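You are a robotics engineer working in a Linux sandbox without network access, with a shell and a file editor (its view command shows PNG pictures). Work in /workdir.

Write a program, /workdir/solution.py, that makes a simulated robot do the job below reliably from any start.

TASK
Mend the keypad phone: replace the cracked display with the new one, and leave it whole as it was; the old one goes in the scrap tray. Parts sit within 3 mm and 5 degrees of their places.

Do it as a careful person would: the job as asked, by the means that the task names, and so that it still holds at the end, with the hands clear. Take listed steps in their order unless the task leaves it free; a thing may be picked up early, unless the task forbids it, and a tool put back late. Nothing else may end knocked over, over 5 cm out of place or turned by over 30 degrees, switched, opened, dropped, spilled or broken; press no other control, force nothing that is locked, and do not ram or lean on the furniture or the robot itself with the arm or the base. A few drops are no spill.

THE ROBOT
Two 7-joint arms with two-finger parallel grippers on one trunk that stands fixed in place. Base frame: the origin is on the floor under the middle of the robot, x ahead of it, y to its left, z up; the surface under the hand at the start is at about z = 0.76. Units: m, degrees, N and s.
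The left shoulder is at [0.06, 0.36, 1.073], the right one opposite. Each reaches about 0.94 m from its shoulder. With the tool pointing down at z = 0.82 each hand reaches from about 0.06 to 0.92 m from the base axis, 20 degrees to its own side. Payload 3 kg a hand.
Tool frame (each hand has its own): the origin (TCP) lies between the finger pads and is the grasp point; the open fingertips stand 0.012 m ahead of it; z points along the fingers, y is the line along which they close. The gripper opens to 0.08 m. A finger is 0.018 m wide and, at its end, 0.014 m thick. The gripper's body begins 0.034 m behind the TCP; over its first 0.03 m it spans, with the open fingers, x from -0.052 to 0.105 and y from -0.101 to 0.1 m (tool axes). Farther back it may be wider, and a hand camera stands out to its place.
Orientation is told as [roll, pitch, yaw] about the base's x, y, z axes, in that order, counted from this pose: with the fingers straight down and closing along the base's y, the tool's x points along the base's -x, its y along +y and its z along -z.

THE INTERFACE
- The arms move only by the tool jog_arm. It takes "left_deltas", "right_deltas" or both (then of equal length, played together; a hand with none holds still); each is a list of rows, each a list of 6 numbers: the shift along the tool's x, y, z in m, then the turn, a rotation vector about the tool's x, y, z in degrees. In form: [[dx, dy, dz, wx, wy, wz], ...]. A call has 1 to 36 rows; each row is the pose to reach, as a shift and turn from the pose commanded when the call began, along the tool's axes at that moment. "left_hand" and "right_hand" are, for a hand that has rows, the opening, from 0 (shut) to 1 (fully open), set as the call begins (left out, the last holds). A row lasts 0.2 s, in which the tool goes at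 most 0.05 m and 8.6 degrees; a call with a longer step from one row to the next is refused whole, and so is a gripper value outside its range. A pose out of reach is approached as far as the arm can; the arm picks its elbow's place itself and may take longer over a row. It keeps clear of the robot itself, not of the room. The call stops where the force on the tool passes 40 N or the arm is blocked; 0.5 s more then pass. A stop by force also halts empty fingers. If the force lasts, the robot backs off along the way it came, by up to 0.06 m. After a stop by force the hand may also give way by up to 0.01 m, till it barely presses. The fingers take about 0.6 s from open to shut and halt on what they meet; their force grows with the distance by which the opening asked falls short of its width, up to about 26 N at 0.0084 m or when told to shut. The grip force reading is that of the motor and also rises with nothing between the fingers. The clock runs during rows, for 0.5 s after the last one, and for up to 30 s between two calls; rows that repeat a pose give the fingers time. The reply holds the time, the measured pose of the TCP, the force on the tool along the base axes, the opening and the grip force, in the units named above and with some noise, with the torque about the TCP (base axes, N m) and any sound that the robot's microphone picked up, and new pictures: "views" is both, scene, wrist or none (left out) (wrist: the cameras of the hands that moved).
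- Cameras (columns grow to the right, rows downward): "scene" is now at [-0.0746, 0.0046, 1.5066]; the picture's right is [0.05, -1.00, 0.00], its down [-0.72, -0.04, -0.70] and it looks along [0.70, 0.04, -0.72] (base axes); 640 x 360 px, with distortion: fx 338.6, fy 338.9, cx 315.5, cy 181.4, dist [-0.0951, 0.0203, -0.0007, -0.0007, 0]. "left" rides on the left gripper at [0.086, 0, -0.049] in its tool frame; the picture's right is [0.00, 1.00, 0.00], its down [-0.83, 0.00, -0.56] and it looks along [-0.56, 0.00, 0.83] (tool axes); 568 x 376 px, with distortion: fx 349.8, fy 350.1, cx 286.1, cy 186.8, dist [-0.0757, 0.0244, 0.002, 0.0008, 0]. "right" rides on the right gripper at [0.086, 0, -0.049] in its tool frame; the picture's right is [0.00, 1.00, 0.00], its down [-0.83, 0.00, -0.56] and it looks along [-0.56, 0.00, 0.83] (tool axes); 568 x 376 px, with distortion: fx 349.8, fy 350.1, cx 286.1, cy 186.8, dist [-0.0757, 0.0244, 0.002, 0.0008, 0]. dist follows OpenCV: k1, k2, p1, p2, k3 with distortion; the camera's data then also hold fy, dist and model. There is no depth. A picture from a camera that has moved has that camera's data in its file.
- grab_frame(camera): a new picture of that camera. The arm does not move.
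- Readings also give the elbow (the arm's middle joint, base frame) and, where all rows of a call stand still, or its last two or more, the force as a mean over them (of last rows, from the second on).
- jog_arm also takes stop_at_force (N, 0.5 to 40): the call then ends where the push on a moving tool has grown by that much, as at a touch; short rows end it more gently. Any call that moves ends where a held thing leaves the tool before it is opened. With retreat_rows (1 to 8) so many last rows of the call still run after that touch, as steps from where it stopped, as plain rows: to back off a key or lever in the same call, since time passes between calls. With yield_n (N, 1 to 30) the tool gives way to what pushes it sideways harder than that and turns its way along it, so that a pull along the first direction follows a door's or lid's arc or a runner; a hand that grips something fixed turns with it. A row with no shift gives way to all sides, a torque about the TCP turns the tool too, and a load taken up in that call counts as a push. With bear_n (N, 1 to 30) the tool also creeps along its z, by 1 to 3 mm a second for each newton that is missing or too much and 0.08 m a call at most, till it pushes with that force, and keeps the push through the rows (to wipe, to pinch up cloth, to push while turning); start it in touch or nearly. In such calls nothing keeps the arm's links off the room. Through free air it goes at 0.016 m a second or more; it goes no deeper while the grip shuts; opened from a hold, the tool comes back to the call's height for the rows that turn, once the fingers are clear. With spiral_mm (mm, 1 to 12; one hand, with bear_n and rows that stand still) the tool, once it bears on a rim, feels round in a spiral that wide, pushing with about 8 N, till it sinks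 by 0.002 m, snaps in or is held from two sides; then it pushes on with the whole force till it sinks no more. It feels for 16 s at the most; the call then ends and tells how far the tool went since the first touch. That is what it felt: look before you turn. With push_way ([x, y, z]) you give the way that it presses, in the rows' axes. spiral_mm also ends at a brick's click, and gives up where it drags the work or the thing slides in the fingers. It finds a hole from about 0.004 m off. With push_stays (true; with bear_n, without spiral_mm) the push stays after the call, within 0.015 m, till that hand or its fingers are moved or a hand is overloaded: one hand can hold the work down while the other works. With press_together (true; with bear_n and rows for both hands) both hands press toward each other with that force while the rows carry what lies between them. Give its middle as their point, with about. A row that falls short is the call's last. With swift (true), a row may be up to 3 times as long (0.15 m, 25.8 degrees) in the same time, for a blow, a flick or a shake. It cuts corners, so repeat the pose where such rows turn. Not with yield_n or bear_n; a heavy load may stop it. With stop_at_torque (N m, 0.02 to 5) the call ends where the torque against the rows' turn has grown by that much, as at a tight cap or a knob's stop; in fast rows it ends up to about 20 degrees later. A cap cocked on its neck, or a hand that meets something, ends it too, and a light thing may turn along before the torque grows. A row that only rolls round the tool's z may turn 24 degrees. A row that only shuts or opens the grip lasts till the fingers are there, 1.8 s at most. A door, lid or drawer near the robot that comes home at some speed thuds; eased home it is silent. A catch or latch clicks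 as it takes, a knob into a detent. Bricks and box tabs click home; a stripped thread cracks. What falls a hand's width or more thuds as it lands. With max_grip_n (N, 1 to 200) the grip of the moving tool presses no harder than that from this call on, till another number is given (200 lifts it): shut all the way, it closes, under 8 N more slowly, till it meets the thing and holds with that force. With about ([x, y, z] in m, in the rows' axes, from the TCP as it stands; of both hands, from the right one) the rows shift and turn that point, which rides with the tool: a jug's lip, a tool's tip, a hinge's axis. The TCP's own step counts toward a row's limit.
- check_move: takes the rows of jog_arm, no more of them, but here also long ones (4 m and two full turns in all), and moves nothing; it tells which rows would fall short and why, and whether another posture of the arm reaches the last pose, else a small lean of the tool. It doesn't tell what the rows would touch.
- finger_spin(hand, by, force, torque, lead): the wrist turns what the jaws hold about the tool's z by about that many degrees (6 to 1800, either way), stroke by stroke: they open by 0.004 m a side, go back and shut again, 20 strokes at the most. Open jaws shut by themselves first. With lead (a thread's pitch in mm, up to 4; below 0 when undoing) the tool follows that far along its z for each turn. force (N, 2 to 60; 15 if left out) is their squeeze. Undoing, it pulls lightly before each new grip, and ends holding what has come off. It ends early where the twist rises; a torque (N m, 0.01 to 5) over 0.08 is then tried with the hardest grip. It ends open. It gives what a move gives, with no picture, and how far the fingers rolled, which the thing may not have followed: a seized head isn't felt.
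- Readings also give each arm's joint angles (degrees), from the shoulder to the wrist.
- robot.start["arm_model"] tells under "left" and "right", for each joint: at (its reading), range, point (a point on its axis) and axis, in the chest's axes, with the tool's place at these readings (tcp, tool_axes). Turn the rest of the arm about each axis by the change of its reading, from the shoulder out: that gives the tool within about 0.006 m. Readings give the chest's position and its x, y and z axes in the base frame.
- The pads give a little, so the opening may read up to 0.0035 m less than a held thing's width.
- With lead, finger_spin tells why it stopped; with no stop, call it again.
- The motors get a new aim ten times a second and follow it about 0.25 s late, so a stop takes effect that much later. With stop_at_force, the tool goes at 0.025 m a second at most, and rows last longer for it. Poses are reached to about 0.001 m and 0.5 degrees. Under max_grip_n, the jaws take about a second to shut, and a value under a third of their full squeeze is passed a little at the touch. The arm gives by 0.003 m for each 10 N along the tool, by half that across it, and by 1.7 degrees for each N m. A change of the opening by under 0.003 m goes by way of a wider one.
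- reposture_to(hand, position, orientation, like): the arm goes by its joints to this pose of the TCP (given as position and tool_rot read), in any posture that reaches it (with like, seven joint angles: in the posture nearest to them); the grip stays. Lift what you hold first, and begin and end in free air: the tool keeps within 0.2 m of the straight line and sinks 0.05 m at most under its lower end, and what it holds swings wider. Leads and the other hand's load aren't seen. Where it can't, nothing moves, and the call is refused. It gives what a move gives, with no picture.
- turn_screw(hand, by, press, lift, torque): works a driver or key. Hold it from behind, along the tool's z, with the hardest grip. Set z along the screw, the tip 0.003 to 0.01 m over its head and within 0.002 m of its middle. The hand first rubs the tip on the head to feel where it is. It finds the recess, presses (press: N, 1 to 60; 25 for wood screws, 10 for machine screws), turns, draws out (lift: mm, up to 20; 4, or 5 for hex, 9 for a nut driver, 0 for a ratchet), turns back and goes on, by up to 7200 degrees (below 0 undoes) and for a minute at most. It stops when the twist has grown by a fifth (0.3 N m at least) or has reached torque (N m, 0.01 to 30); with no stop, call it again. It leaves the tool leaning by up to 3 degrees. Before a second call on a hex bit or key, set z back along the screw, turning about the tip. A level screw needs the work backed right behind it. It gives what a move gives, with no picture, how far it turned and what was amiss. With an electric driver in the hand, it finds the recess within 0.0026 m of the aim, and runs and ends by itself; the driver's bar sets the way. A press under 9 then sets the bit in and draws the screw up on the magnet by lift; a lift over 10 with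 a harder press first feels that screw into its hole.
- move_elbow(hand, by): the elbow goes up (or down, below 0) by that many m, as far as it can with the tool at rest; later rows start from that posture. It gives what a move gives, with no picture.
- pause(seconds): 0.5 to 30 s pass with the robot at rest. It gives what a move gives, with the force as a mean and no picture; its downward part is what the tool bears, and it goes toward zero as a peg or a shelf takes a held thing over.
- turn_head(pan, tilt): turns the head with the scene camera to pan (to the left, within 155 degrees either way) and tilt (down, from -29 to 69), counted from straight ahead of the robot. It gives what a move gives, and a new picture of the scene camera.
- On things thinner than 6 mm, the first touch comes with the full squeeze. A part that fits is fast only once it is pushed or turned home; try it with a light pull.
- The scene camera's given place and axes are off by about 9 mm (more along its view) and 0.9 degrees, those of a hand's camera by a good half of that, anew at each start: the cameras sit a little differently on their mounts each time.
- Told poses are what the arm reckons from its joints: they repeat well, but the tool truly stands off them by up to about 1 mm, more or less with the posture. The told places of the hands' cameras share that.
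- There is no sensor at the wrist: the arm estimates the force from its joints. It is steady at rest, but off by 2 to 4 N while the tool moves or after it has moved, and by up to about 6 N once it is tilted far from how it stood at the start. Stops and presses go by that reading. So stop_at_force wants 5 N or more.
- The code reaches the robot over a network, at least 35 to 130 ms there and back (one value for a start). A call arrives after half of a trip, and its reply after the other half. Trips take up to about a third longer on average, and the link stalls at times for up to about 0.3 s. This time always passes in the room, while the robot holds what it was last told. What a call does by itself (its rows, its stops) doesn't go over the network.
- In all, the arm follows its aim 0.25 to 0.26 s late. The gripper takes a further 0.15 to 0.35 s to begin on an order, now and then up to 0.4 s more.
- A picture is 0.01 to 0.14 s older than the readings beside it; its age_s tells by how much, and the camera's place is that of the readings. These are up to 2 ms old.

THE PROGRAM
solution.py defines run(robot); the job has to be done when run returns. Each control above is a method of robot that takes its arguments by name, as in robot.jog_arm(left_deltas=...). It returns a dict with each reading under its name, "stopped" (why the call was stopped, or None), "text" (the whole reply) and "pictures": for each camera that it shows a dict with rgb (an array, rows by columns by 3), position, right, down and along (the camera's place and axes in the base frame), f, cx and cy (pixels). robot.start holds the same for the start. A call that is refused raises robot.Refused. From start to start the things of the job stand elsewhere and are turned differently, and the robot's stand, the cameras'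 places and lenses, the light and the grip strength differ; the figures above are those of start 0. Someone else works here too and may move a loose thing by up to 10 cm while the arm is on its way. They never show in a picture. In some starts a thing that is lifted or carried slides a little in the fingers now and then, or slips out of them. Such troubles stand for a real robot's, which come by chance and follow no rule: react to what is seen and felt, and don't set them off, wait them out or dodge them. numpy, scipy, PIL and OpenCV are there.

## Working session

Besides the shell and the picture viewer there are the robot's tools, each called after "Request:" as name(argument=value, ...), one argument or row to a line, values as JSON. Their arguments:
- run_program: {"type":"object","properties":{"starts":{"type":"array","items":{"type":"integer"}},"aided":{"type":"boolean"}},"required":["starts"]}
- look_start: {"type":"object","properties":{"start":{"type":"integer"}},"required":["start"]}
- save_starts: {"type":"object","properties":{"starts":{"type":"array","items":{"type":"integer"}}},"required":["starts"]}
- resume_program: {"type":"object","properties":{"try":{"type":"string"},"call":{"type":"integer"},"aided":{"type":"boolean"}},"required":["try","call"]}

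Start 0 reads:
time_s: 0.0
left_position: [0.4533, 0.303, 1.0759]
left_tool_rot: [0.0, 0.1, 0.0]
left_wrist_force: [0.0, 0.0, 0.0]
left_wrist_torque: [0.0, 0.0, 0.0]
left_finger_gap: 0.08
left_grasp_force: 0.1
left_joint angles: [3.8, -26.6, 4.1, 144.9, 2.1, 61.8, 6.5]
left_elbow: [-0.0079, 0.359, 1.392]
right_position: [0.5732, -0.1104, 1.0603]
right_tool_rot: [0.0, 0.0, 0.0]
right_wrist_force: [0.0, 0.0, 0.0]
right_wrist_torque: [0.0, 0.0, 0.0]
right_finger_gap: 0.08
right_grasp_force: 0.0
right_joint angles: [21.3, 4.5, 4.8, 114.6, -0.4, 60.9, 26.2]
right_elbow: [0.157, -0.3151, 1.3819]
chest position: [-0.0001, -0.0001, 1.073]
chest axes: [[1.0, -0.0002, 0.0], [0.0002, 1.0, 0.0], [0.0, 0.0, 1.0]]
head pan, tilt: [3.0, 45.9]
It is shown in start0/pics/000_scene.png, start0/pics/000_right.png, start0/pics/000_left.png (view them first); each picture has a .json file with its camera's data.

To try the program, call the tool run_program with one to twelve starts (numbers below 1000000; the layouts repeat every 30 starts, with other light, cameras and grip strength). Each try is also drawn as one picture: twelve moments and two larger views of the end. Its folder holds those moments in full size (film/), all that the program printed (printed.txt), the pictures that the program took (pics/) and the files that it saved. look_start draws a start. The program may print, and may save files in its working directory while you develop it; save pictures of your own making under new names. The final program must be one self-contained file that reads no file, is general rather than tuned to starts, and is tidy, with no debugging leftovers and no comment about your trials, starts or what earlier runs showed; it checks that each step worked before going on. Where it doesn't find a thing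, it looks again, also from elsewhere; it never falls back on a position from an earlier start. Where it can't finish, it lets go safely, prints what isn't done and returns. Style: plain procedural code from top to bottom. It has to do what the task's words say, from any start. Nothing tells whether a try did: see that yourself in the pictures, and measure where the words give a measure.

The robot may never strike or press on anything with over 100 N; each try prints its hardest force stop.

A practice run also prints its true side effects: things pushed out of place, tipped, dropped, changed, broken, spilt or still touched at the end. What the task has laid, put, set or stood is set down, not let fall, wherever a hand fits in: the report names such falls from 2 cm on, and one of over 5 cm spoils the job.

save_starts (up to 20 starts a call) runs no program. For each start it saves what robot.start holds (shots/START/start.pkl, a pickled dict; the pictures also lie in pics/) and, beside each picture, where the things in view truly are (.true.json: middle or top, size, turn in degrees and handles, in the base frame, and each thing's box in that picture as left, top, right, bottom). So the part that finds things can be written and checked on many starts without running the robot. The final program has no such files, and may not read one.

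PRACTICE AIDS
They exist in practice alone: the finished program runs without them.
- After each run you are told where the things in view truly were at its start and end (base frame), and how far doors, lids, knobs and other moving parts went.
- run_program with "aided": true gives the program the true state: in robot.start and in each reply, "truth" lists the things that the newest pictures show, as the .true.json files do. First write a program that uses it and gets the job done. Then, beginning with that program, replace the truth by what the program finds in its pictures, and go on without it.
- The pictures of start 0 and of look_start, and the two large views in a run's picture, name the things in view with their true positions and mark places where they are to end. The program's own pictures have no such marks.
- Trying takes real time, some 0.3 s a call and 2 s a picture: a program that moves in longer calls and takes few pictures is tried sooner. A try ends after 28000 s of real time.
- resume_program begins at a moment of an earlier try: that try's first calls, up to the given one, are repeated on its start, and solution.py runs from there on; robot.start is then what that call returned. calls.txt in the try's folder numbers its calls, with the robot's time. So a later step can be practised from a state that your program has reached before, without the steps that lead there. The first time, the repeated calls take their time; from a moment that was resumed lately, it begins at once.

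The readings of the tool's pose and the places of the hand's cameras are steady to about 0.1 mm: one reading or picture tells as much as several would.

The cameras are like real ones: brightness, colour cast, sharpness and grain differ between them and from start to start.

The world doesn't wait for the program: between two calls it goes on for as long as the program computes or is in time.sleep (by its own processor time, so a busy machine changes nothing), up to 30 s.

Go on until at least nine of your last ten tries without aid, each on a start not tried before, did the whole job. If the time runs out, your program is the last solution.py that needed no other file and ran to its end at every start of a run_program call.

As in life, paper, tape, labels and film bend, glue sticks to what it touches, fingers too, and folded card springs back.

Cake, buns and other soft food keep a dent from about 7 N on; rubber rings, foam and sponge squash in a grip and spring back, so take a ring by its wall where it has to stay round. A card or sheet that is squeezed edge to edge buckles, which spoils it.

```bash
cd /workdir; ls -laR . | head -50; cat start0/pics/*.json; nproc; free -g; python3 -c "import cv2, scipy, numpy; print(cv2.__version__, scipy.__version__, numpy.__version__)"
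```

```text
.:
total 16
drwxr-xr-x  4 agent agent 4096 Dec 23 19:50 .
drwxr-xr-x 22 root  root  4096 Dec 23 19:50 ..
drwxr-xr-x  2 agent agent 4096 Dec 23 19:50 pics
drwxr-xr-x  3 agent agent 4096 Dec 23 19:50 start0

./pics:
total 8
drwxr-xr-x 2 agent agent 4096 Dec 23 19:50 .
drwxr-xr-x 4 agent agent 4096 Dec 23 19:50 ..

./start0:
total 12
drwxr-xr-x 3 agent agent 4096 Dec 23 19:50 .
drwxr-xr-x 4 agent agent 4096 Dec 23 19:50 ..
drwxr-xr-x 2 agent agent 4096 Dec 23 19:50 pics

./start0/pics:
total 928
drwxr-xr-x 2 agent agent   4096 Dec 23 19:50 .
drwxr-xr-x 3 agent agent   4096 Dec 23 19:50 ..
-rw-r--r-- 1 agent agent    274 Jan  1  1970 000_left.json
-rw-r--r-- 1 agent agent 295224 Jan  1  1970 000_left.png
-rw-r--r-- 1 agent agent    275 Jan  1  1970 000_right.json
-rw-r--r-- 1 agent agent 309878 Jan  1  1970 000_right.png
-rw-r--r-- 1 agent agent    277 Jan  1  1970 000_scene.json
-rw-r--r-- 1 agent agent 317048 Jan  1  1970 000_scene.png
{"position": [0.3671, 0.3039, 1.1247], "right": [-0.0002, 1.0, -0.0021], "down": [0.8274, 0.0014, 0.5615], "along": [0.5615, -0.0016, -0.8275], "f": 349.8, "cx": 286.1, "cy": 186.8, "fy": 350.1, "dist": [-0.0757, 0.0244, 0.002, 0.0008, 0], "model": "radial", "age_s": 0.026}{"position": [0.4882, -0.1102, 1.1077], "right": [-0.0011, 1.0, -0.0018], "down": [0.8262, 0.0019, 0.5634], "along": [0.5634, -0.0009, -0.8262], "f": 349.8, "cx": 286.1, "cy": 186.8, "fy": 350.1, "dist": [-0.0757, 0.0244, 0.002, 0.0008, 0], "model": "radial", "age_s": 0.028}{"position": [-0.0746, 0.0046, 1.5066], "right": [0.0515, -0.9987, 0.0], "down": [-0.7168, -0.037, -0.6963], "along": [0.6954, 0.0359, -0.7177], "f": 338.6, "cx": 315.5, "cy": 181.4, "fy": 338.9, "dist": [-0.0951, 0.0203, -0.0007, -0.0007, 0], "model": "radial", "age_s": 0.04}2
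               total        used        free      shared  buff/cache   available
Mem:               3           0           3           0           0           3
Swap:              0           0           0
4.12.0 1.16.1 2.3.5
```

View /workdir/start0/pics/000_scene.png

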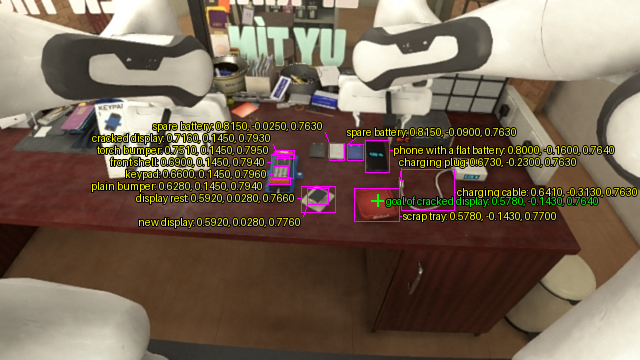

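View /workdir/start0/pics/000_right.png

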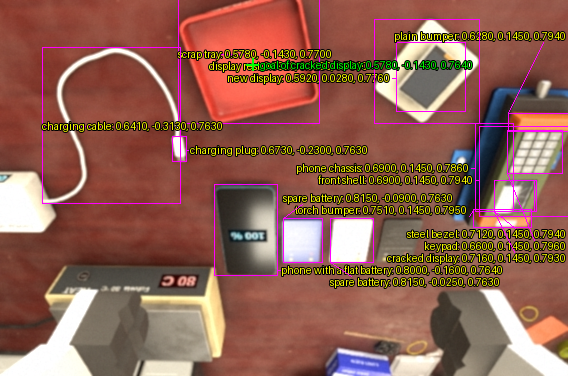

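View /workdir/start0/pics/000_left.png

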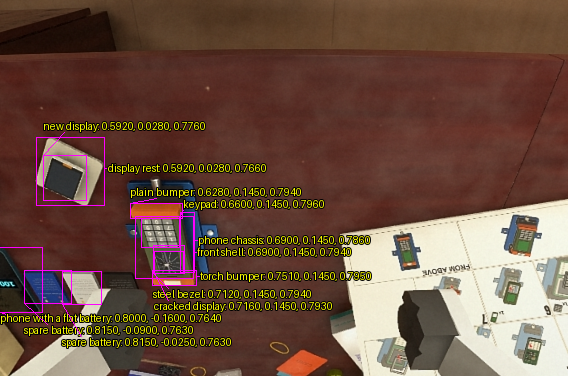

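Request:
save_starts(
  starts=[0,1,2,3,4,5,6,7,8,9,10,11,12,13,14,15,16,17,18,19],
)

```text
shots/0: start.pkl, pics/000_scene.true.json, pics/000_right.true.json, pics/000_left.true.json
shots/1: start.pkl, pics/000_scene.true.json, pics/000_right.true.json, pics/000_left.true.json
shots/2: start.pkl, pics/000_scene.true.json, pics/000_right.true.json, pics/000_left.true.json
shots/3: start.pkl, pics/000_scene.true.json, pics/000_right.true.json, pics/000_left.true.json
shots/4: start.pkl, pics/000_scene.true.json, pics/000_right.true.json, pics/000_left.true.json
shots/5: start.pkl, pics/000_scene.true.json, pics/000_right.true.json, pics/000_left.true.json
shots/6: start.pkl, pics/000_scene.true.json, pics/000_right.true.json, pics/000_left.true.json
shots/7: start.pkl, pics/000_scene.true.json, pics/000_right.true.json, pics/000_left.true.json
shots/8: start.pkl, pics/000_scene.true.json, pics/000_right.true.json, pics/000_left.true.json
shots/9: start.pkl, pics/000_scene.true.json, pics/000_right.true.json, pics/000_left.true.json
shots/10: start.pkl, pics/000_scene.true.json, pics/000_right.true.json, pics/000_left.true.json
shots/11: start.pkl, pics/000_scene.true.json, pics/000_right.true.json, pics/000_left.true.json
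shots/12: start.pkl, pics/000_scene.true.json, pics/000_right.true.json, pics/000_left.true.json
shots/13: start.pkl, pics/000_scene.true.json, pics/000_right.true.json, pics/000_left.true.json
shots/14: start.pkl, pics/000_scene.true.json, pics/000_right.true.json, pics/000_left.true.json
shots/15: start.pkl, pics/000_scene.true.json, pics/000_right.true.json, pics/000_left.true.json
shots/16: start.pkl, pics/000_scene.true.json, pics/000_right.true.json, pics/000_left.true.json
shots/17: start.pkl, pics/000_scene.true.json, pics/000_right.true.json, pics/000_left.true.json
shots/18: start.pkl, pics/000_scene.true.json, pics/000_right.true.json, pics/000_left.true.json
shots/19: start.pkl, pics/000_scene.true.json, pics/000_right.true.json, pics/000_left.true.json
```

Request:
look_start(
  start=1,
)

```text
time_s: 0.0
left_position: [0.6296, 0.3034, 1.0973]
left_tool_rot: [0.0, 0.0, 0.0]
left_wrist_force: [0.0, 0.0, 0.0]
left_wrist_torque: [0.0, 0.0, 0.0]
left_finger_gap: 0.0801
left_grasp_force: 0.1
left_joint angles: [5.7, 3.2, 0.0, 110.7, 0.0, 66.2, 5.7]
left_elbow: [0.159, 0.3499, 1.3839]
right_position: [0.5201, -0.2236, 1.0247]
right_tool_rot: [0.0, 0.0, 0.0]
right_wrist_force: [0.0, 0.0, 0.0]
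right_wrist_torque: [0.0, 0.0, 0.0]
right_finger_gap: 0.0801
right_grasp_force: 0.0
right_joint angles: [11.1, -8.3, 5.3, 135.4, 0.9, 52.9, 15.8]
right_elbow: [0.093, -0.346, 1.3979]
chest position: [0.0, -0.0002, 1.073]
chest axes: [[1.0, -0.0002, 0.0], [0.0002, 1.0, 0.0], [0.0, 0.0, 1.0]]
head pan, tilt: [-9.7, 43.7]
pictures: runs/002_start1/pics/000_scene.png, runs/002_start1/pics/000_right.png, runs/002_start1/pics/000_left.png
```

```bash
cd /workdir; ls shots/0 shots/0/pics; python3 -c "
import json,pickle
for c in ['scene','left']:
    d=json.load(open(f'shots/0/pics/000_{c}.true.json'))
    print(c)
    for x in (d if isinstance(d,list) else d.items()): print(x)
s=pickle.load(open('shots/0/start.pkl','rb'))
for k,v in s.items():
    if k!='pictures': print(k,':',v)
for k,v in s['pictures'].items(): print(k,{a:(b if a!='rgb' else b.shape) for a,b in v.items()})
"
```

```text
shots/0:
pics
start.pkl

shots/0/pics:
000_left.json
000_left.png
000_left.true.json
000_right.json
000_right.png
000_right.true.json
000_scene.json
000_scene.png
000_scene.true.json
scene
('time_s', 0.0)
('things', [{'name': 'new display', 'centre': [0.592, 0.028, 0.776], 'size': [0.04, 0.052, 0.005], 'yaw': -123.0, 'tilt': 0, 'foot_top_z': [0.773, 0.778], 'box': [307, 188, 328, 204]}, {'name': 'steel bezel', 'centre': [0.712, 0.145, 0.794], 'size': [0.044, 0.064, 0.004], 'yaw': -90.0, 'tilt': 0, 'foot_top_z': [0.792, 0.797]}, {'name': 'keypad', 'centre': [0.66, 0.145, 0.796], 'size': [0.044, 0.053, 0.01], 'yaw': -90.0, 'tilt': 0, 'foot_top_z': [0.791, 0.801], 'box': [273, 166, 288, 178]}, {'name': 'phone chassis', 'centre': [0.69, 0.145, 0.786], 'size': [0.054, 0.13, 0.012], 'yaw': -90.0, 'tilt': 0, 'foot_top_z': [0.78, 0.792]}, {'name': 'front shell', 'centre': [0.69, 0.145, 0.794], 'size':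 [0.054, 0.13, 0.01], 'yaw': -90.0, 'tilt': 0, 'foot_top_z': [0.789, 0.8], 'box': [271, 154, 293, 178]}, {'name': 'torch bumper', 'centre': [0.751, 0.145, 0.795], 'size': [0.059, 0.014, 0.02], 'yaw': -90.0, 'tilt': 0, 'foot_top_z': [0.785, 0.805], 'box': [275, 150, 294, 158]}, {'name': 'plain bumper', 'centre': [0.628, 0.145, 0.794], 'size': [0.059, 0.011, 0.017], 'yaw': -90.0, 'tilt': 0, 'foot_top_z': [0.785, 0.802], 'box': [269, 177, 290, 184]}, {'name': 'cracked display', 'centre': [0.716, 0.145, 0.793], 'size': [0.04, 0.052, 0.005], 'yaw': -90.0, 'tilt': 0, 'foot_top_z': [0.791, 0.796], 'box': [277, 156, 289, 165]}, {'name': 'scrap', 'top': [0.578, -0.143, 0.764], 'size': [0.104, 0.094], 'yaw': -77.0}, {'name': 'scrap tray', 'centre': [0.578, -0.143, 0.77], 'size': [0.11, 0.1, 0.02], 'yaw': -77.0, 'tilt': 0, 'foot_top_z': [0.76, 0.78], 'box': [354, 188, 399, 221]}, {'name': 'display rest', 'centre': [0.592, 0.028, 0.766], 'size': [0.07, 0.08, 0.013], 'yaw': -123.0, 'tilt': 0, 'foot_top_z': [0.76, 0.773], 'box': [301, 186, 335, 212]}, {'name': 'charging plug', 'centre': [0.673, -0.23, 0.763], 'size': [0.011, 0.006, 0.024], 'yaw': -90.0, 'tilt': 90, 'foot_top_z': [0.76, 0.766], 'box': [399, 180, 403, 187]}, {'name': 'charging cable', 'centre': [0.641, -0.313, 0.763], 'corners': [[0.742, -0.405, 0.772], [0.661, -0.23, 0.763], [0.57, -0.266, 0.762], [0.74, -0.409, 0.774]], 'top_z': 0.774, 'box': [401, 169, 454, 210]}, {'name': 'phone with a flat battery', 'centre': [0.8, -0.16, 0.764], 'size': [0.072, 0.009, 0.152], 'yaw': 90.0, 'tilt': 90, 'foot_top_z': [0.76, 0.768], 'box': [365, 140, 389, 172]}, {'name': 'spare battery', 'centre': [0.815, -0.09, 0.763], 'size': [0.05, 0.075, 0.006], 'yaw': -90.0, 'tilt': 0, 'foot_top_z': [0.76, 0.765], 'box': [347, 144, 363, 160]}, {'name':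 'spare battery', 'centre': [0.815, -0.025, 0.763], 'size': [0.05, 0.075, 0.006], 'yaw': -90.0, 'tilt': 0, 'foot_top_z': [0.76, 0.765], 'box': [329, 143, 344, 160]}])
left
('time_s', 0.0)
('things', [{'name': 'new display', 'centre': [0.592, 0.028, 0.776], 'size': [0.04, 0.052, 0.005], 'yaw': -123.0, 'tilt': 0, 'foot_top_z': [0.773, 0.778], 'box': [43, 155, 86, 200]}, {'name': 'steel bezel', 'centre': [0.712, 0.145, 0.794], 'size': [0.044, 0.064, 0.004], 'yaw': -90.0, 'tilt': 0, 'foot_top_z': [0.792, 0.797], 'box': [153, 245, 184, 273]}, {'name': 'keypad', 'centre': [0.66, 0.145, 0.796], 'size': [0.044, 0.053, 0.01], 'yaw': -90.0, 'tilt': 0, 'foot_top_z': [0.791, 0.801], 'box': [141, 218, 179, 247]}, {'name': 'phone chassis', 'centre': [0.69, 0.145, 0.786], 'size': [0.054, 0.13, 0.012], 'yaw': -90.0, 'tilt': 0, 'foot_top_z': [0.78, 0.792], 'box': [180, 212, 194, 272]}, {'name': 'front shell', 'centre': [0.69, 0.145, 0.794], 'size': [0.054, 0.13, 0.01], 'yaw': -90.0, 'tilt': 0, 'foot_top_z': [0.789, 0.8], 'box': [135, 216, 193, 278]}, {'name': 'torch bumper', 'centre': [0.751, 0.145, 0.795], 'size': [0.059, 0.014, 0.02], 'yaw': -90.0, 'tilt': 0, 'foot_top_z': [0.785, 0.805], 'box': [152, 270, 196, 285]}, {'name': 'plain bumper', 'centre': [0.628, 0.145, 0.794], 'size': [0.059, 0.011, 0.017], 'yaw': -90.0, 'tilt': 0, 'foot_top_z': [0.785, 0.802], 'box': [130, 203, 182, 218]}, {'name': 'cracked display', 'centre': [0.716, 0.145, 0.793], 'size': [0.04, 0.052, 0.005], 'yaw': -90.0, 'tilt': 0, 'foot_top_z': [0.791, 0.796], 'box': [154, 251, 183, 273]}, {'name': 'scrap', 'top': [0.578, -0.143, 0.764], 'size': [0.104, 0.094], 'yaw': -77.0}, {'name': 'scrap tray', 'centre': [0.578, -0.143, 0.77], 'size': [0.11, 0.1, 0.02], 'yaw': -77.0, 'tilt': 0, 'foot_top_z': [0.76, 0.78]}, {'name':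 'display rest', 'centre': [0.592, 0.028, 0.766], 'size': [0.07, 0.08, 0.013], 'yaw': -123.0, 'tilt': 0, 'foot_top_z': [0.76, 0.773], 'box': [36, 137, 104, 205]}, {'name': 'charging plug', 'centre': [0.673, -0.23, 0.763], 'size': [0.011, 0.006, 0.024], 'yaw': -90.0, 'tilt': 90, 'foot_top_z': [0.76, 0.766]}, {'name': 'charging cable', 'centre': [0.641, -0.313, 0.763], 'corners': [[0.742, -0.405, 0.772], [0.661, -0.23, 0.763], [0.57, -0.266, 0.762], [0.74, -0.409, 0.774]], 'top_z': 0.774}, {'name': 'phone with a flat battery', 'centre': [0.8, -0.16, 0.764], 'size': [0.072, 0.009, 0.152], 'yaw': 90.0, 'tilt': 90, 'foot_top_z': [0.76, 0.768], 'box': [-5, 247, 42, 312]}, {'name': 'spare battery', 'centre': [0.815, -0.09, 0.763], 'size': [0.05, 0.075, 0.006], 'yaw': -90.0, 'tilt': 0, 'foot_top_z': [0.76, 0.765], 'box': [24, 270, 71, 303]}, {'name': 'spare battery', 'centre': [0.815, -0.025, 0.763], 'size': [0.05, 0.075, 0.006], 'yaw': -90.0, 'tilt': 0, 'foot_top_z': [0.76, 0.765], 'box': [62, 271, 101, 304]}])
stopped : None
text : time_s: 0.0
left_position: [0.4533, 0.303, 1.0759]
left_tool_rot: [0.0, 0.1, 0.0]
left_wrist_force: [0.0, 0.0, 0.0]
left_wrist_torque: [0.0, 0.0, 0.0]
left_finger_gap: 0.08
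left_grasp_force: 0.1
left_joint angles: [3.8, -26.6, 4.1, 144.9, 2.1, 61.8, 6.5]
left_elbow: [-0.0079, 0.359, 1.392]
right_position: [0.5732, -0.1104, 1.0603]
right_tool_rot: [0.0, 0.0, 0.0]
right_wrist_force: [0.0, 0.0, 0.0]
right_wrist_torque: [0.0, 0.0, 0.0]
right_finger_gap: 0.08
right_grasp_force: 0.0
right_joint angles: [21.3, 4.5, 4.8, 114.6, -0.4, 60.9, 26.2]
right_elbow: [0.157, -0.3151, 1.3819]
chest position: [-0.0001, -0.0001, 1.073]
chest axes: [[1.0, -0.0002, 0.0], [0.0002, 1.0, 0.0], [0.0, 0.0, 1.0]]
head pan, tilt: [3.0, 45.9]
time_s : 0.0
left_position : [0.4533, 0.303, 1.0759]
left_tool_rot : [0.0, 0.1, 0.0]
left_wrist_force : [0.0, 0.0, 0.0]
left_wrist_torque : [0.0, 0.0, 0.0]
left_finger_gap : 0.08
left_grasp_force : 0.1
left_joint angles : [3.8, -26.6, 4.1, 144.9, 2.1, 61.8, 6.5]
left_elbow : [-0.0079, 0.359, 1.392]
right_position : [0.5732, -0.1104, 1.0603]
right_tool_rot : [0.0, 0.0, 0.0]
right_wrist_force : [0.0, 0.0, 0.0]
right_wrist_torque : [0.0, 0.0, 0.0]
right_finger_gap : 0.08
right_grasp_force : 0.0
right_joint angles : [21.3, 4.5, 4.8, 114.6, -0.4, 60.9, 26.2]
right_elbow : [0.157, -0.3151, 1.3819]
chest position : [-0.0001, -0.0001, 1.073]
chest axes : [[1.0, -0.0002, 0.0], [0.0002, 1.0, 0.0], [0.0, 0.0, 1.0]]
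head pan, tilt : [3.0, 45.9]
arm_model : {'left': {'at': [3.82, -26.62, 4.1, 144.86, 2.09, 61.8, 6.48], 'range': [[-164.0, 164.0], [-99.0, 99.0], [-164.0, 164.0], [6.0, 174.0], [-164.0, 164.0], [-33.0, 179.0], [-209.0, 119.0]], 'point': [[0.06, 0.36, 0.0], [0.06, 0.36, 0.0], [-0.0813, 0.3694, 0.2825], [-0.0082, 0.3586, 0.3194], [0.3662, 0.313, 0.21], [0.3662, 0.313, 0.21], [0.4535, 0.3031, 0.1029]], 'axis': [[0.0, 0.0, -1.0], [0.0666, 0.9978, 0.0], [0.447, -0.0298, -0.894], [0.1301, 0.991, 0.032], [-0.8749, 0.0996, 0.4739], [0.113, 0.9936, -0.0001], [0.0015, 0.0, 1.0]], 'slides': [False, False, False, False, False, False, False], 'tcp': [0.4533, 0.3031, 0.0029], 'tool_axes': [[-1.0, 0.0002, 0.0015], [0.0002, 1.0, 0.0], [-0.0015, 0.0, -1.0]]}, 'right': {'at': [21.27, 4.52, 4.8, 114.58, -0.43, 60.88, 26.24], 'range': [[-164.0, 164.0], [-99.0, 99.0], [-164.0, 164.0], [6.0, 174.0], [-164.0, 164.0], [-33.0, 179.0], [-209.0, 119.0]], 'point': [[0.06, -0.36, 0.0], [0.06, -0.36, 0.0], [0.0832, -0.351, 0.315], [0.1571, -0.3148, 0.3085], [0.4943, -0.1491, 0.194], [0.4943, -0.1491, 0.194], [0.5732, -0.1102, 0.0871]], 'axis': [[0.0, 0.0, 1.0], [-0.3627, 0.9319, 0.0], [0.0734, 0.0286, 0.9969], [-0.4391, 0.8984, 0.0066], [0.7838, 0.3867, -0.486], [-0.4424, 0.8968, 0.0001], [0.0006, 0.0004, -1.0]], 'slides': [False, False, False, False, False, False, False], 'tcp': [0.5733, -0.1101, -0.0129], 'tool_axes': [[-1.0, -0.0004, -0.0006], [-0.0004, 1.0, 0.0004], [0.0006, 0.0004, -1.0]]}}
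scene {'position': array([-0.0746,  0.0046,  1.5066]), 'right': array([ 0.0515, -0.9987,  0.    ]), 'down': array([-0.7168, -0.037 , -0.6963]), 'along': array([ 0.6954,  0.0359, -0.7177]), 'f': 338.6, 'cx': 315.5, 'cy': 181.4, 'fy': 338.9, 'dist': array([-0.0951,  0.0203, -0.0007, -0.0007,  0.    ]), 'model': 'radial', 'age_s': 0.04, 'rgb': (360, 640, 3)}
right {'position': array([ 0.4882, -0.1102,  1.1077]), 'right': array([-0.0011,  1.    , -0.0018]), 'down': array([0.8262, 0.0019, 0.5634]), 'along': array([ 0.5634, -0.0009, -0.8262]), 'f': 349.8, 'cx': 286.1, 'cy': 186.8, 'fy': 350.1, 'dist': array([-0.0757,  0.0244,  0.002 ,  0.0008,  0.    ]), 'model': 'radial', 'age_s': 0.028, 'rgb': (376, 568, 3)}
left {'position': array([0.3671, 0.3039, 1.1247]), 'right': array([-2.0e-04,  1.0e+00, -2.1e-03]), 'down': array([0.8274, 0.0014, 0.5615]), 'along': array([ 0.5615, -0.0016, -0.8275]), 'f': 349.8, 'cx': 286.1, 'cy': 186.8, 'fy': 350.1, 'dist': array([-0.0757,  0.0244,  0.002 ,  0.0008,  0.    ]), 'model': 'radial', 'age_s': 0.026, 'rgb': (376, 568, 3)}
```

View /workdir/runs/002_start1/pics/000_scene.png

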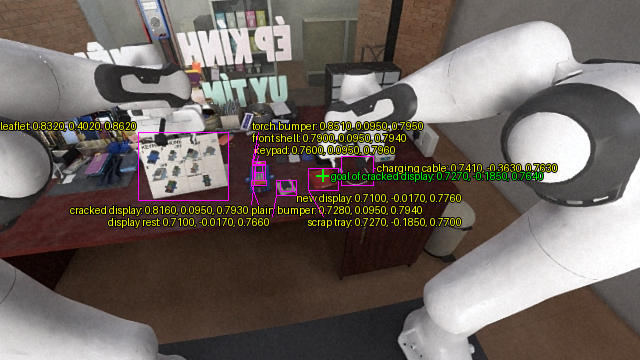

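Request:
save_starts(
  starts=[20,21,22,23,24,25,26,27,28,29],
)

```text
shots/20: start.pkl, pics/000_scene.true.json, pics/000_right.true.json, pics/000_left.true.json
shots/21: start.pkl, pics/000_scene.true.json, pics/000_right.true.json, pics/000_left.true.json
shots/22: start.pkl, pics/000_scene.true.json, pics/000_right.true.json, pics/000_left.true.json
shots/23: start.pkl, pics/000_scene.true.json, pics/000_right.true.json, pics/000_left.true.json
shots/24: start.pkl, pics/000_scene.true.json, pics/000_right.true.json, pics/000_left.true.json
shots/25: start.pkl, pics/000_scene.true.json, pics/000_right.true.json, pics/000_left.true.json
shots/26: start.pkl, pics/000_scene.true.json, pics/000_right.true.json, pics/000_left.true.json
shots/27: start.pkl, pics/000_scene.true.json, pics/000_right.true.json, pics/000_left.true.json
shots/28: start.pkl, pics/000_scene.true.json, pics/000_right.true.json, pics/000_left.true.json
shots/29: start.pkl, pics/000_scene.true.json, pics/000_right.true.json, pics/000_left.true.json
```

```bash
cd /workdir; cat > tab.py <<'E'
import json,pickle
allnames=set()
for s in range(30):
    T={}
    for c in ['scene','left','right']:
        try: d=json.load(open(f'shots/{s}/pics/000_{c}.true.json'))
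        except: continue
        for x in d['things']: T[x['name']]=x
    allnames|=set(T)
    st=pickle.load(open(f'shots/{s}/start.pkl','rb'))
    o=f'{s:2d} '
    for n in ['phone chassis','torch bumper','cracked display','new display','display rest','scrap tray','leaflet']:
        if n in T: o+=f"{n[:5]} {T[n]['centre']} {T[n].get('yaw')} | "
    print(o, st['left_position'],st['right_position'])
print(allnames)
E
python3 tab.py
```

```text
 0 phone [0.69, 0.145, 0.786] -90.0 | torch [0.751, 0.145, 0.795] -90.0 | crack [0.716, 0.145, 0.793] -90.0 | new d [0.592, 0.028, 0.776] -123.0 | displ [0.592, 0.028, 0.766] -123.0 | scrap [0.578, -0.143, 0.77] -77.0 |  [0.4533, 0.303, 1.0759] [0.5732, -0.1104, 1.0603]
 1 phone [0.79, 0.095, 0.786] -90.0 | torch [0.851, 0.095, 0.795] -90.0 | crack [0.816, 0.095, 0.793] -90.0 | new d [0.71, -0.017, 0.776] -76.0 | displ [0.71, -0.017, 0.766] -76.0 | scrap [0.727, -0.185, 0.77] -81.0 | leafl [0.832, 0.402, 0.862] -85.0 |  [0.6296, 0.3034, 1.0973] [0.5201, -0.2236, 1.0247]
 2 phone [0.74, 0.145, 0.786] -90.0 | torch [0.801, 0.145, 0.795] -90.0 | crack [0.766, 0.145, 0.793] -90.0 | new d [0.664, 0.05, 0.776] -73.0 | displ [0.664, 0.05, 0.766] -73.0 | scrap [0.626, -0.134, 0.77] -86.0 |  [0.5396, 0.26, 1.0989] [0.6032, -0.2329, 1.03]
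 3 phone [0.74, 0.095, 0.786] -90.0 | torch [0.801, 0.095, 0.795] -90.0 | crack [0.766, 0.095, 0.793] -90.0 | new d [0.758, -0.023, 0.776] -70.0 | displ [0.758, -0.023, 0.766] -70.0 | scrap [0.61, -0.044, 0.77] -92.0 | leafl [0.799, 0.399, 0.862] -97.0 |  [0.4949, 0.3098, 1.0136] [0.596, -0.2482, 1.04]
 4 phone [0.79, 0.195, 0.786] -90.0 | torch [0.851, 0.195, 0.795] -90.0 | crack [0.816, 0.195, 0.793] -90.0 | new d [0.724, 0.112, 0.776] -88.0 | displ [0.724, 0.112, 0.766] -88.0 | scrap [0.712, -0.074, 0.77] -93.0 | leafl [0.833, 0.509, 0.862] -76.0 |  [0.4732, 0.3524, 1.0347] [0.5959, -0.1389, 1.0746]
 5 phone [0.74, 0.095, 0.786] -90.0 | torch [0.801, 0.095, 0.795] -90.0 | crack [0.766, 0.095, 0.793] -90.0 | new d [0.658, -0.004, 0.776] -128.0 | displ [0.658, -0.004, 0.766] -128.0 | scrap [0.599, -0.141, 0.77] -79.0 |  [0.5262, 0.21, 1.0799] [0.5898, -0.2593, 1.0819]
 6 phone [0.69, 0.045, 0.786] -90.0 | torch [0.751, 0.045, 0.795] -90.0 | crack [0.716, 0.045, 0.793] -90.0 | new d [0.666, -0.082, 0.776] -84.0 | displ [0.666, -0.082, 0.766] -84.0 | scrap [0.639, -0.195, 0.77] -94.0 | leafl [0.732, 0.445, 0.862] -81.0 |  [0.6228, 0.2153, 1.0502] [0.6091, -0.2598, 1.0054]
 7 phone [0.74, 0.195, 0.786] -90.0 | torch [0.801, 0.195, 0.795] -90.0 | crack [0.766, 0.195, 0.793] -90.0 | new d [0.66, 0.092, 0.776] -81.0 | displ [0.66, 0.092, 0.766] -81.0 | scrap [0.675, -0.071, 0.77] -68.0 | leafl [0.782, 0.573, 0.862] -80.0 |  [0.5552, 0.3729, 1.0182] [0.4805, -0.0649, 1.0389]
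 8 phone [0.79, 0.245, 0.786] -90.0 | torch [0.851, 0.245, 0.795] -90.0 | crack [0.816, 0.245, 0.793] -90.0 | new d [0.802, 0.109, 0.776] -90.0 | displ [0.802, 0.109, 0.766] -90.0 | scrap [0.627, 0.111, 0.77] -99.0 |  [0.4726, 0.3303, 1.0066] [0.6804, -0.039, 1.0621]
 9 phone [0.79, 0.145, 0.786] -90.0 | torch [0.851, 0.145, 0.795] -90.0 | crack [0.816, 0.145, 0.793] -90.0 | new d [0.786, -0.009, 0.776] -89.0 | displ [0.786, -0.009, 0.766] -89.0 | scrap [0.718, -0.133, 0.77] -68.0 |  [0.461, 0.2668, 1.1105] [0.6129, -0.1639, 1.0512]
10 phone [0.74, 0.145, 0.786] -90.0 | torch [0.801, 0.145, 0.795] -90.0 | crack [0.766, 0.145, 0.793] -90.0 | new d [0.644, -0.03, 0.776] -89.0 | displ [0.644, -0.03, 0.766] -89.0 | scrap [0.575, 0.155, 0.77] -157.0 |  [0.4493, 0.2661, 1.0607] [0.5732, -0.1052, 1.0601]
11 phone [0.74, 0.095, 0.786] -90.0 | torch [0.801, 0.095, 0.795] -90.0 | crack [0.766, 0.095, 0.793] -90.0 | new d [0.765, -0.039, 0.776] -87.0 | displ [0.765, -0.039, 0.766] -87.0 | scrap [0.617, -0.104, 0.77] -116.0 |  [0.4824, 0.2798, 1.0936] [0.6498, -0.2028, 1.024]
12 phone [0.74, 0.195, 0.786] -90.0 | torch [0.801, 0.195, 0.795] -90.0 | crack [0.766, 0.195, 0.793] -90.0 | new d [0.692, 0.092, 0.776] -56.0 | displ [0.692, 0.092, 0.766] -56.0 | scrap [0.62, -0.049, 0.77] -92.0 |  [0.4773, 0.3123, 1.0401] [0.6788, -0.136, 1.0189]
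13 phone [0.79, 0.145, 0.786] -90.0 | torch [0.851, 0.145, 0.795] -90.0 | crack [0.816, 0.145, 0.793] -90.0 | new d [0.724, 0.042, 0.776] -119.0 | displ [0.724, 0.042, 0.766] -119.0 | scrap [0.676, -0.116, 0.77] -121.0 | leafl [0.834, 0.476, 0.862] -79.0 |  [0.5921, 0.3308, 1.0688] [0.6005, -0.1098, 1.006]
14 phone [0.74, 0.145, 0.786] -90.0 | torch [0.801, 0.145, 0.795] -90.0 | crack [0.766, 0.145, 0.793] -90.0 | new d [0.651, 0.042, 0.776] -81.0 | displ [0.651, 0.042, 0.766] -81.0 | scrap [0.653, -0.107, 0.77] -75.0 |  [0.4936, 0.2381, 1.0586] [0.5403, -0.1522, 1.0716]
15 phone [0.74, 0.145, 0.786] -90.0 | torch [0.801, 0.145, 0.795] -90.0 | crack [0.766, 0.145, 0.793] -90.0 | new d [0.675, 0.011, 0.776] -108.0 | displ [0.675, 0.011, 0.766] -108.0 | scrap [0.66, -0.133, 0.77] -119.0 |  [0.6025, 0.299, 1.0914] [0.6183, -0.2423, 1.0081]
16 phone [0.79, 0.145, 0.786] -90.0 | torch [0.851, 0.145, 0.795] -90.0 | crack [0.816, 0.145, 0.793] -90.0 | new d [0.757, 0.015, 0.776] -75.0 | displ [0.757, 0.015, 0.766] -75.0 | scrap [0.721, -0.126, 0.77] -80.0 | leafl [0.832, 0.48, 0.862] -90.0 |  [0.4752, 0.3071, 1.0079] [0.5057, -0.1223, 1.0365]
17 phone [0.74, 0.045, 0.786] -90.0 | torch [0.801, 0.045, 0.795] -90.0 | crack [0.766, 0.045, 0.793] -90.0 | new d [0.761, -0.123, 0.776] -87.0 | displ [0.761, -0.123, 0.766] -87.0 | scrap [0.618, -0.076, 0.77] -23.0 |  [0.609, 0.335, 1.1089] [0.6532, -0.207, 1.0164]
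18 phone [0.74, 0.145, 0.786] -90.0 | torch [0.801, 0.145, 0.795] -90.0 | crack [0.766, 0.145, 0.793] -90.0 | new d [0.7, 0.002, 0.776] -77.0 | displ [0.7, 0.002, 0.766] -77.0 | scrap [0.699, -0.138, 0.77] -88.0 |  [0.4886, 0.232, 1.0895] [0.6655, -0.2093, 1.0383]
19 phone [0.74, 0.195, 0.786] -90.0 | torch [0.801, 0.195, 0.795] -90.0 | crack [0.766, 0.195, 0.793] -90.0 | new d [0.641, 0.081, 0.776] -91.0 | displ [0.641, 0.081, 0.766] -91.0 | scrap [0.662, -0.09, 0.77] -70.0 | leafl [0.792, 0.504, 0.862] -80.0 |  [0.5651, 0.3297, 1.0342] [0.662, -0.1688, 1.059]
20 phone [0.79, 0.145, 0.786] -90.0 | torch [0.851, 0.145, 0.795] -90.0 | crack [0.816, 0.145, 0.793] -90.0 | new d [0.701, 0.046, 0.776] -115.0 | displ [0.701, 0.046, 0.766] -115.0 | scrap [0.712, -0.108, 0.77] -77.0 | leafl [0.835, 0.572, 0.862] -88.0 |  [0.5953, 0.289, 1.0259] [0.6255, -0.1369, 1.0911]
21 phone [0.69, 0.095, 0.786] -90.0 | torch [0.751, 0.095, 0.795] -90.0 | crack [0.716, 0.095, 0.793] -90.0 | new d [0.586, -0.034, 0.776] -93.0 | displ [0.586, -0.034, 0.766] -93.0 | scrap [0.603, -0.168, 0.77] -71.0 | leafl [0.768, 0.438, 0.862] -89.0 |  [0.5769, 0.2707, 1.0268] [0.6347, -0.1628, 1.0209]
22 phone [0.74, 0.095, 0.786] -90.0 | torch [0.801, 0.095, 0.795] -90.0 | crack [0.766, 0.095, 0.793] -90.0 | new d [0.72, -0.033, 0.776] -101.0 | displ [0.72, -0.033, 0.766] -101.0 | scrap [0.655, -0.19, 0.77] -79.0 | leafl [0.792, 0.442, 0.862] -101.0 |  [0.5848, 0.3248, 1.0051] [0.5779, -0.2003, 1.0453]
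23 phone [0.74, 0.145, 0.786] -90.0 | torch [0.801, 0.145, 0.795] -90.0 | crack [0.766, 0.145, 0.793] -90.0 | new d [0.702, 0.006, 0.776] -82.0 | displ [0.702, 0.006, 0.766] -82.0 | scrap [0.673, -0.128, 0.77] -79.0 | leafl [0.791, 0.484, 0.862] -83.0 |  [0.5582, 0.2584, 1.0426] [0.6398, -0.248, 1.0907]
24 phone [0.69, 0.095, 0.786] -90.0 | torch [0.751, 0.095, 0.795] -90.0 | crack [0.716, 0.095, 0.793] -90.0 | new d [0.689, -0.051, 0.776] -87.0 | displ [0.689, -0.051, 0.766] -87.0 | scrap [0.535, -0.046, 0.77] -105.0 |  [0.478, 0.2302, 1.0693] [0.6535, -0.2468, 1.0884]
25 phone [0.69, 0.145, 0.786] -90.0 | torch [0.751, 0.145, 0.795] -90.0 | crack [0.716, 0.145, 0.793] -90.0 | new d [0.714, 0.015, 0.776] -102.0 | displ [0.714, 0.015, 0.766] -102.0 | scrap [0.553, -0.002, 0.77] -83.0 |  [0.5125, 0.3405, 1.0921] [0.6548, -0.1295, 1.0301]
26 phone [0.79, 0.145, 0.786] -90.0 | torch [0.851, 0.145, 0.795] -90.0 | crack [0.816, 0.145, 0.793] -90.0 | new d [0.737, 0.014, 0.776] -73.0 | scrap [0.685, -0.141, 0.77] -93.0 |  [0.5548, 0.2499, 1.1084] [0.5041, -0.2056, 1.0906]
27 phone [0.74, 0.145, 0.786] -90.0 | torch [0.801, 0.145, 0.795] -90.0 | crack [0.766, 0.145, 0.793] -90.0 | new d [0.653, 0.016, 0.776] -63.0 | displ [0.653, 0.016, 0.766] -63.0 | scrap [0.602, -0.131, 0.77] -91.0 |  [0.5141, 0.302, 1.0972] [0.6538, -0.2474, 1.044]
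28 phone [0.79, 0.195, 0.786] -90.0 | torch [0.851, 0.195, 0.795] -90.0 | crack [0.816, 0.195, 0.793] -90.0 | new d [0.734, 0.065, 0.776] -81.0 | displ [0.734, 0.065, 0.766] -81.0 | scrap [0.743, -0.055, 0.77] -78.0 |  [0.4126, 0.3335, 1.0273] [0.4794, -0.0767, 1.0352]
29 phone [0.79, 0.095, 0.786] -90.0 | torch [0.851, 0.095, 0.795] -90.0 | crack [0.816, 0.095, 0.793] -90.0 | new d [0.722, -0.041, 0.776] -77.0 | displ [0.722, -0.041, 0.766] -77.0 | scrap [0.664, -0.184, 0.77] -96.0 | leafl [0.843, 0.406, 0.862] -98.0 |  [0.6331, 0.2346, 1.0908] [0.6464, -0.2198, 1.0703]
{'phone with a flat battery', 'display rest', 'keypad', 'spare battery', 'plain bumper', 'new display', 'charging cable', 'bench charger', 'leaflet', 'steel bezel', 'scrap tray', 'front shell', 'phone chassis', 'scrap', 'charging plug', 'cracked display', 'torch bumper'}
```

```bash
cd /workdir; grep -ho '{"name": "leaflet"[^}]*}' shots/*/pics/*.true.json | head -3; grep -ho '{"name": "bench charger"[^}]*}' shots/*/pics/*.true.json | head -3; python3 - <<'E'
from PIL import Image
import pickle
ims=[]
for s in range(12):
    st=pickle.load(open(f'shots/{s}/start.pkl','rb'))
    ims.append(Image.fromarray(st['pictures']['scene']['rgb']))
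W=Image.new('RGB',(640*3,360*4))
for i,im in enumerate(ims): W.paste(im,(640*(i%3),360*(i//3)))
W.save('m_scene.png')
E
```

```text
{"name": "leaflet", "centre": [0.832, 0.402, 0.862], "size": [0.32, 0.158, 0.205], "yaw": -85.0, "tilt": 0, "foot_top_z": [0.76, 0.965], "box": [228, 147, 560, 372]}
{"name": "leaflet", "centre": [0.832, 0.402, 0.862], "size": [0.32, 0.158, 0.205], "yaw": -85.0, "tilt": 0, "foot_top_z": [0.76, 0.965]}
{"name": "leaflet", "centre": [0.832, 0.402, 0.862], "size": [0.32, 0.158, 0.205], "yaw": -85.0, "tilt": 0, "foot_top_z": [0.76, 0.965], "box": [138, 132, 228, 200]}
{"name": "bench charger", "centre": [0.79, -0.46, 0.777], "size": [0.1, 0.07, 0.034], "yaw": -90.0, "tilt": 0, "foot_top_z": [0.76, 0.794]}
{"name": "bench charger", "centre": [0.79, -0.46, 0.777], "size": [0.1, 0.07, 0.034], "yaw": -90.0, "tilt": 0, "foot_top_z": [0.76, 0.794], "box": [27, 206, 145, 273]}
{"name": "bench charger", "centre": [0.79, -0.46, 0.777], "size": [0.1, 0.07, 0.034], "yaw": -90.0, "tilt": 0, "foot_top_z": [0.76, 0.794], "box": [391, 137, 423, 157]}
```

View /workdir/m_scene.png

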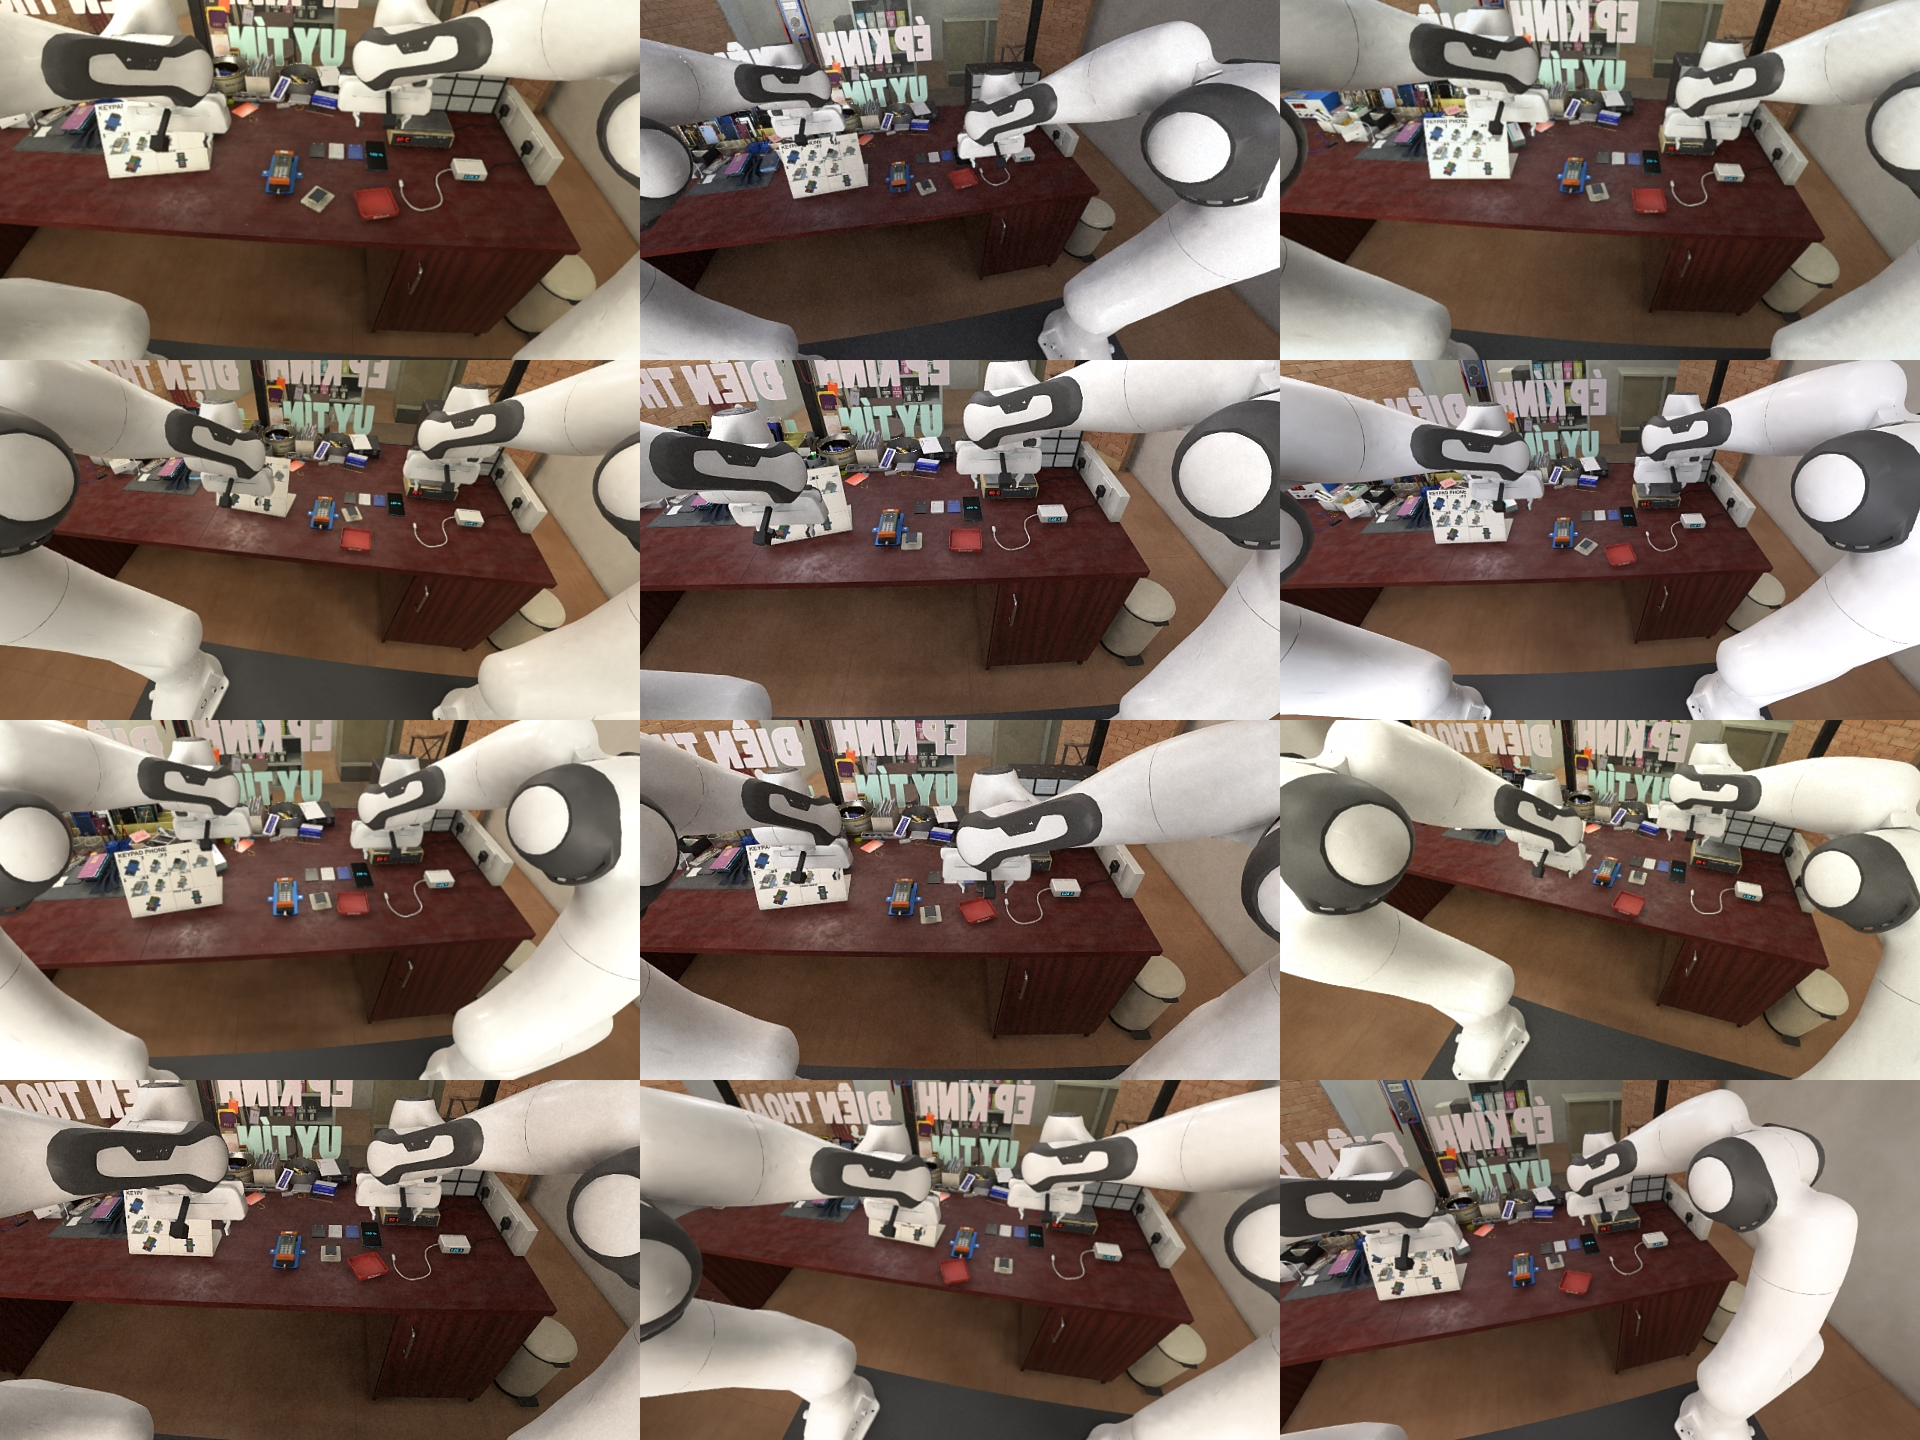

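```bash
mkdir -p /workdir/dev; cd /workdir; cat > dev/lib.py <<'E'
import numpy as np, cv2
from scipy.spatial.transform import Rotation as Rot
R0=np.diag([-1.,1,-1])
CAM=np.array([0.086,0,-0.049]); CAMDIR=np.array([-0.563,0,0.826])
def rpy(r=0,p=0,y=0): return Rot.from_euler('xyz',[r,p,y],degrees=True).as_matrix()@R0
class S: pass
G=S()
def init(robot):
    G.robot=robot; G.last=robot.start
    G.cmd={h:(np.array(robot.start[h+'_position'],float),rpy(*robot.start[h+'_tool_rot'])) for h in('left','right')}
def meas(h): return np.array(G.last[h+'_position'],float),rpy(*G.last[h+'_tool_rot'])
def rows_to(h,p,R,step=0.04,ang=7.5,hold=0):
    p0,Ra=G.cmd[h]
    d=Ra.T@(np.array(p)-p0); w=Rot.from_matrix(Ra.T@R).as_rotvec(degrees=True)
    n=max(1,int(np.ceil(max(np.linalg.norm(d)/step,np.linalg.norm(w)/ang))))
    return [list(map(float,np.r_[d,w]*(i+1)/n)) for i in range(n)]+[list(map(float,np.r_[d,w]))]*hold
def move(h,p,R=None,step=0.04,ang=7.5,hold=0,grip=None,views='none',say=True,**kw):
    p=np.array(p,float)
    if R is None: R=G.cmd[h][1]
    while True:
        rows=rows_to(h,p,R,step,ang,hold)
        part=rows[:36]; 
        a={h+'_deltas':part}
        if grip is not None: a[h+'_hand']=float(grip)
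        if views!='none' and len(rows)<=36: a['views']=views
        r=G.robot.jog_arm(**a,**kw); G.last=r
        p0,Ra=G.cmd[h]
        if r['stopped']:
            G.cmd[h]=meas(h)
        else:
            G.cmd[h]=(p0+Ra@np.array(part[-1][:3]),Ra@Rot.from_rotvec(part[-1][3:],degrees=True).as_matrix())
        if r['stopped'] or len(rows)<=36: break
    if say: show(h,p)
    return r
def show(h,p=None):
    r=G.last
    extra=[l for l in r['text'].split('\n') if not l.startswith(('left_','right_','chest','head','time_s','pictures'))]
    print(f"t{r['time_s']} {h} aim",None if p is None else np.round(p,4),'at',r[h+'_position'],r[h+'_tool_rot'],'F',r[h+'_wrist_force'],'T',r[h+'_wrist_torque'],'gap',r[h+'_finger_gap'],r[h+'_grasp_force'],'|',r['stopped'],extra)
def look(h,target,dist,R,**kw):
    """camera axis through target"""
    p=np.array(target)-R@CAMDIR*dist-R@CAM
    return move(h,p,R,hold=2,views='wrist',**kw)
def truth(r,name):
    t=r.get('truth')
    return t
E
cat > mk.sh <<'E'
#!/bin/bash
# builds solution.py from dev/lib.py and a script
cat dev/lib.py "$1" > solution.py
E
chmod +x mk.sh
cat > dev/e1.py <<'E'
def run(robot):
    init(robot)
    print(robot.start.get('truth'))
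    c=np.array([0.832,0.402,0.862]); Rz=Rot.from_euler('z',5,degrees=True).as_matrix()
    u=Rz@np.array([0,-1,0]); v=Rz@np.array([0.61,0,0.79])
    R=rpy(0,-19,5)
    move('left',[0.55,0.35,1.1])
    look('left',c-0.06*v,0.36,R)
    for b in (0.05,-0.04,-0.12):
        for a in (-0.08,0.08):
            look('left',c+a*u+b*v,0.17,R)
    move('left',[0.6,0.25,1.05],rpy())
    ph=np.array([0.79,0.095,0.795])
    look('left',ph,0.2,rpy(0,25,0))
    look('left',ph,0.17,rpy(0,0,0))
    look('left',ph,0.17,rpy(0,0,-90))
    look('left',[0.71,-0.017,0.776],0.17,rpy(0,0,-90))
    look('left',[0.71,-0.017,0.776],0.17,rpy(0,0,0))
E
./mk.sh dev/e1.py
```

```text
(no output)
```

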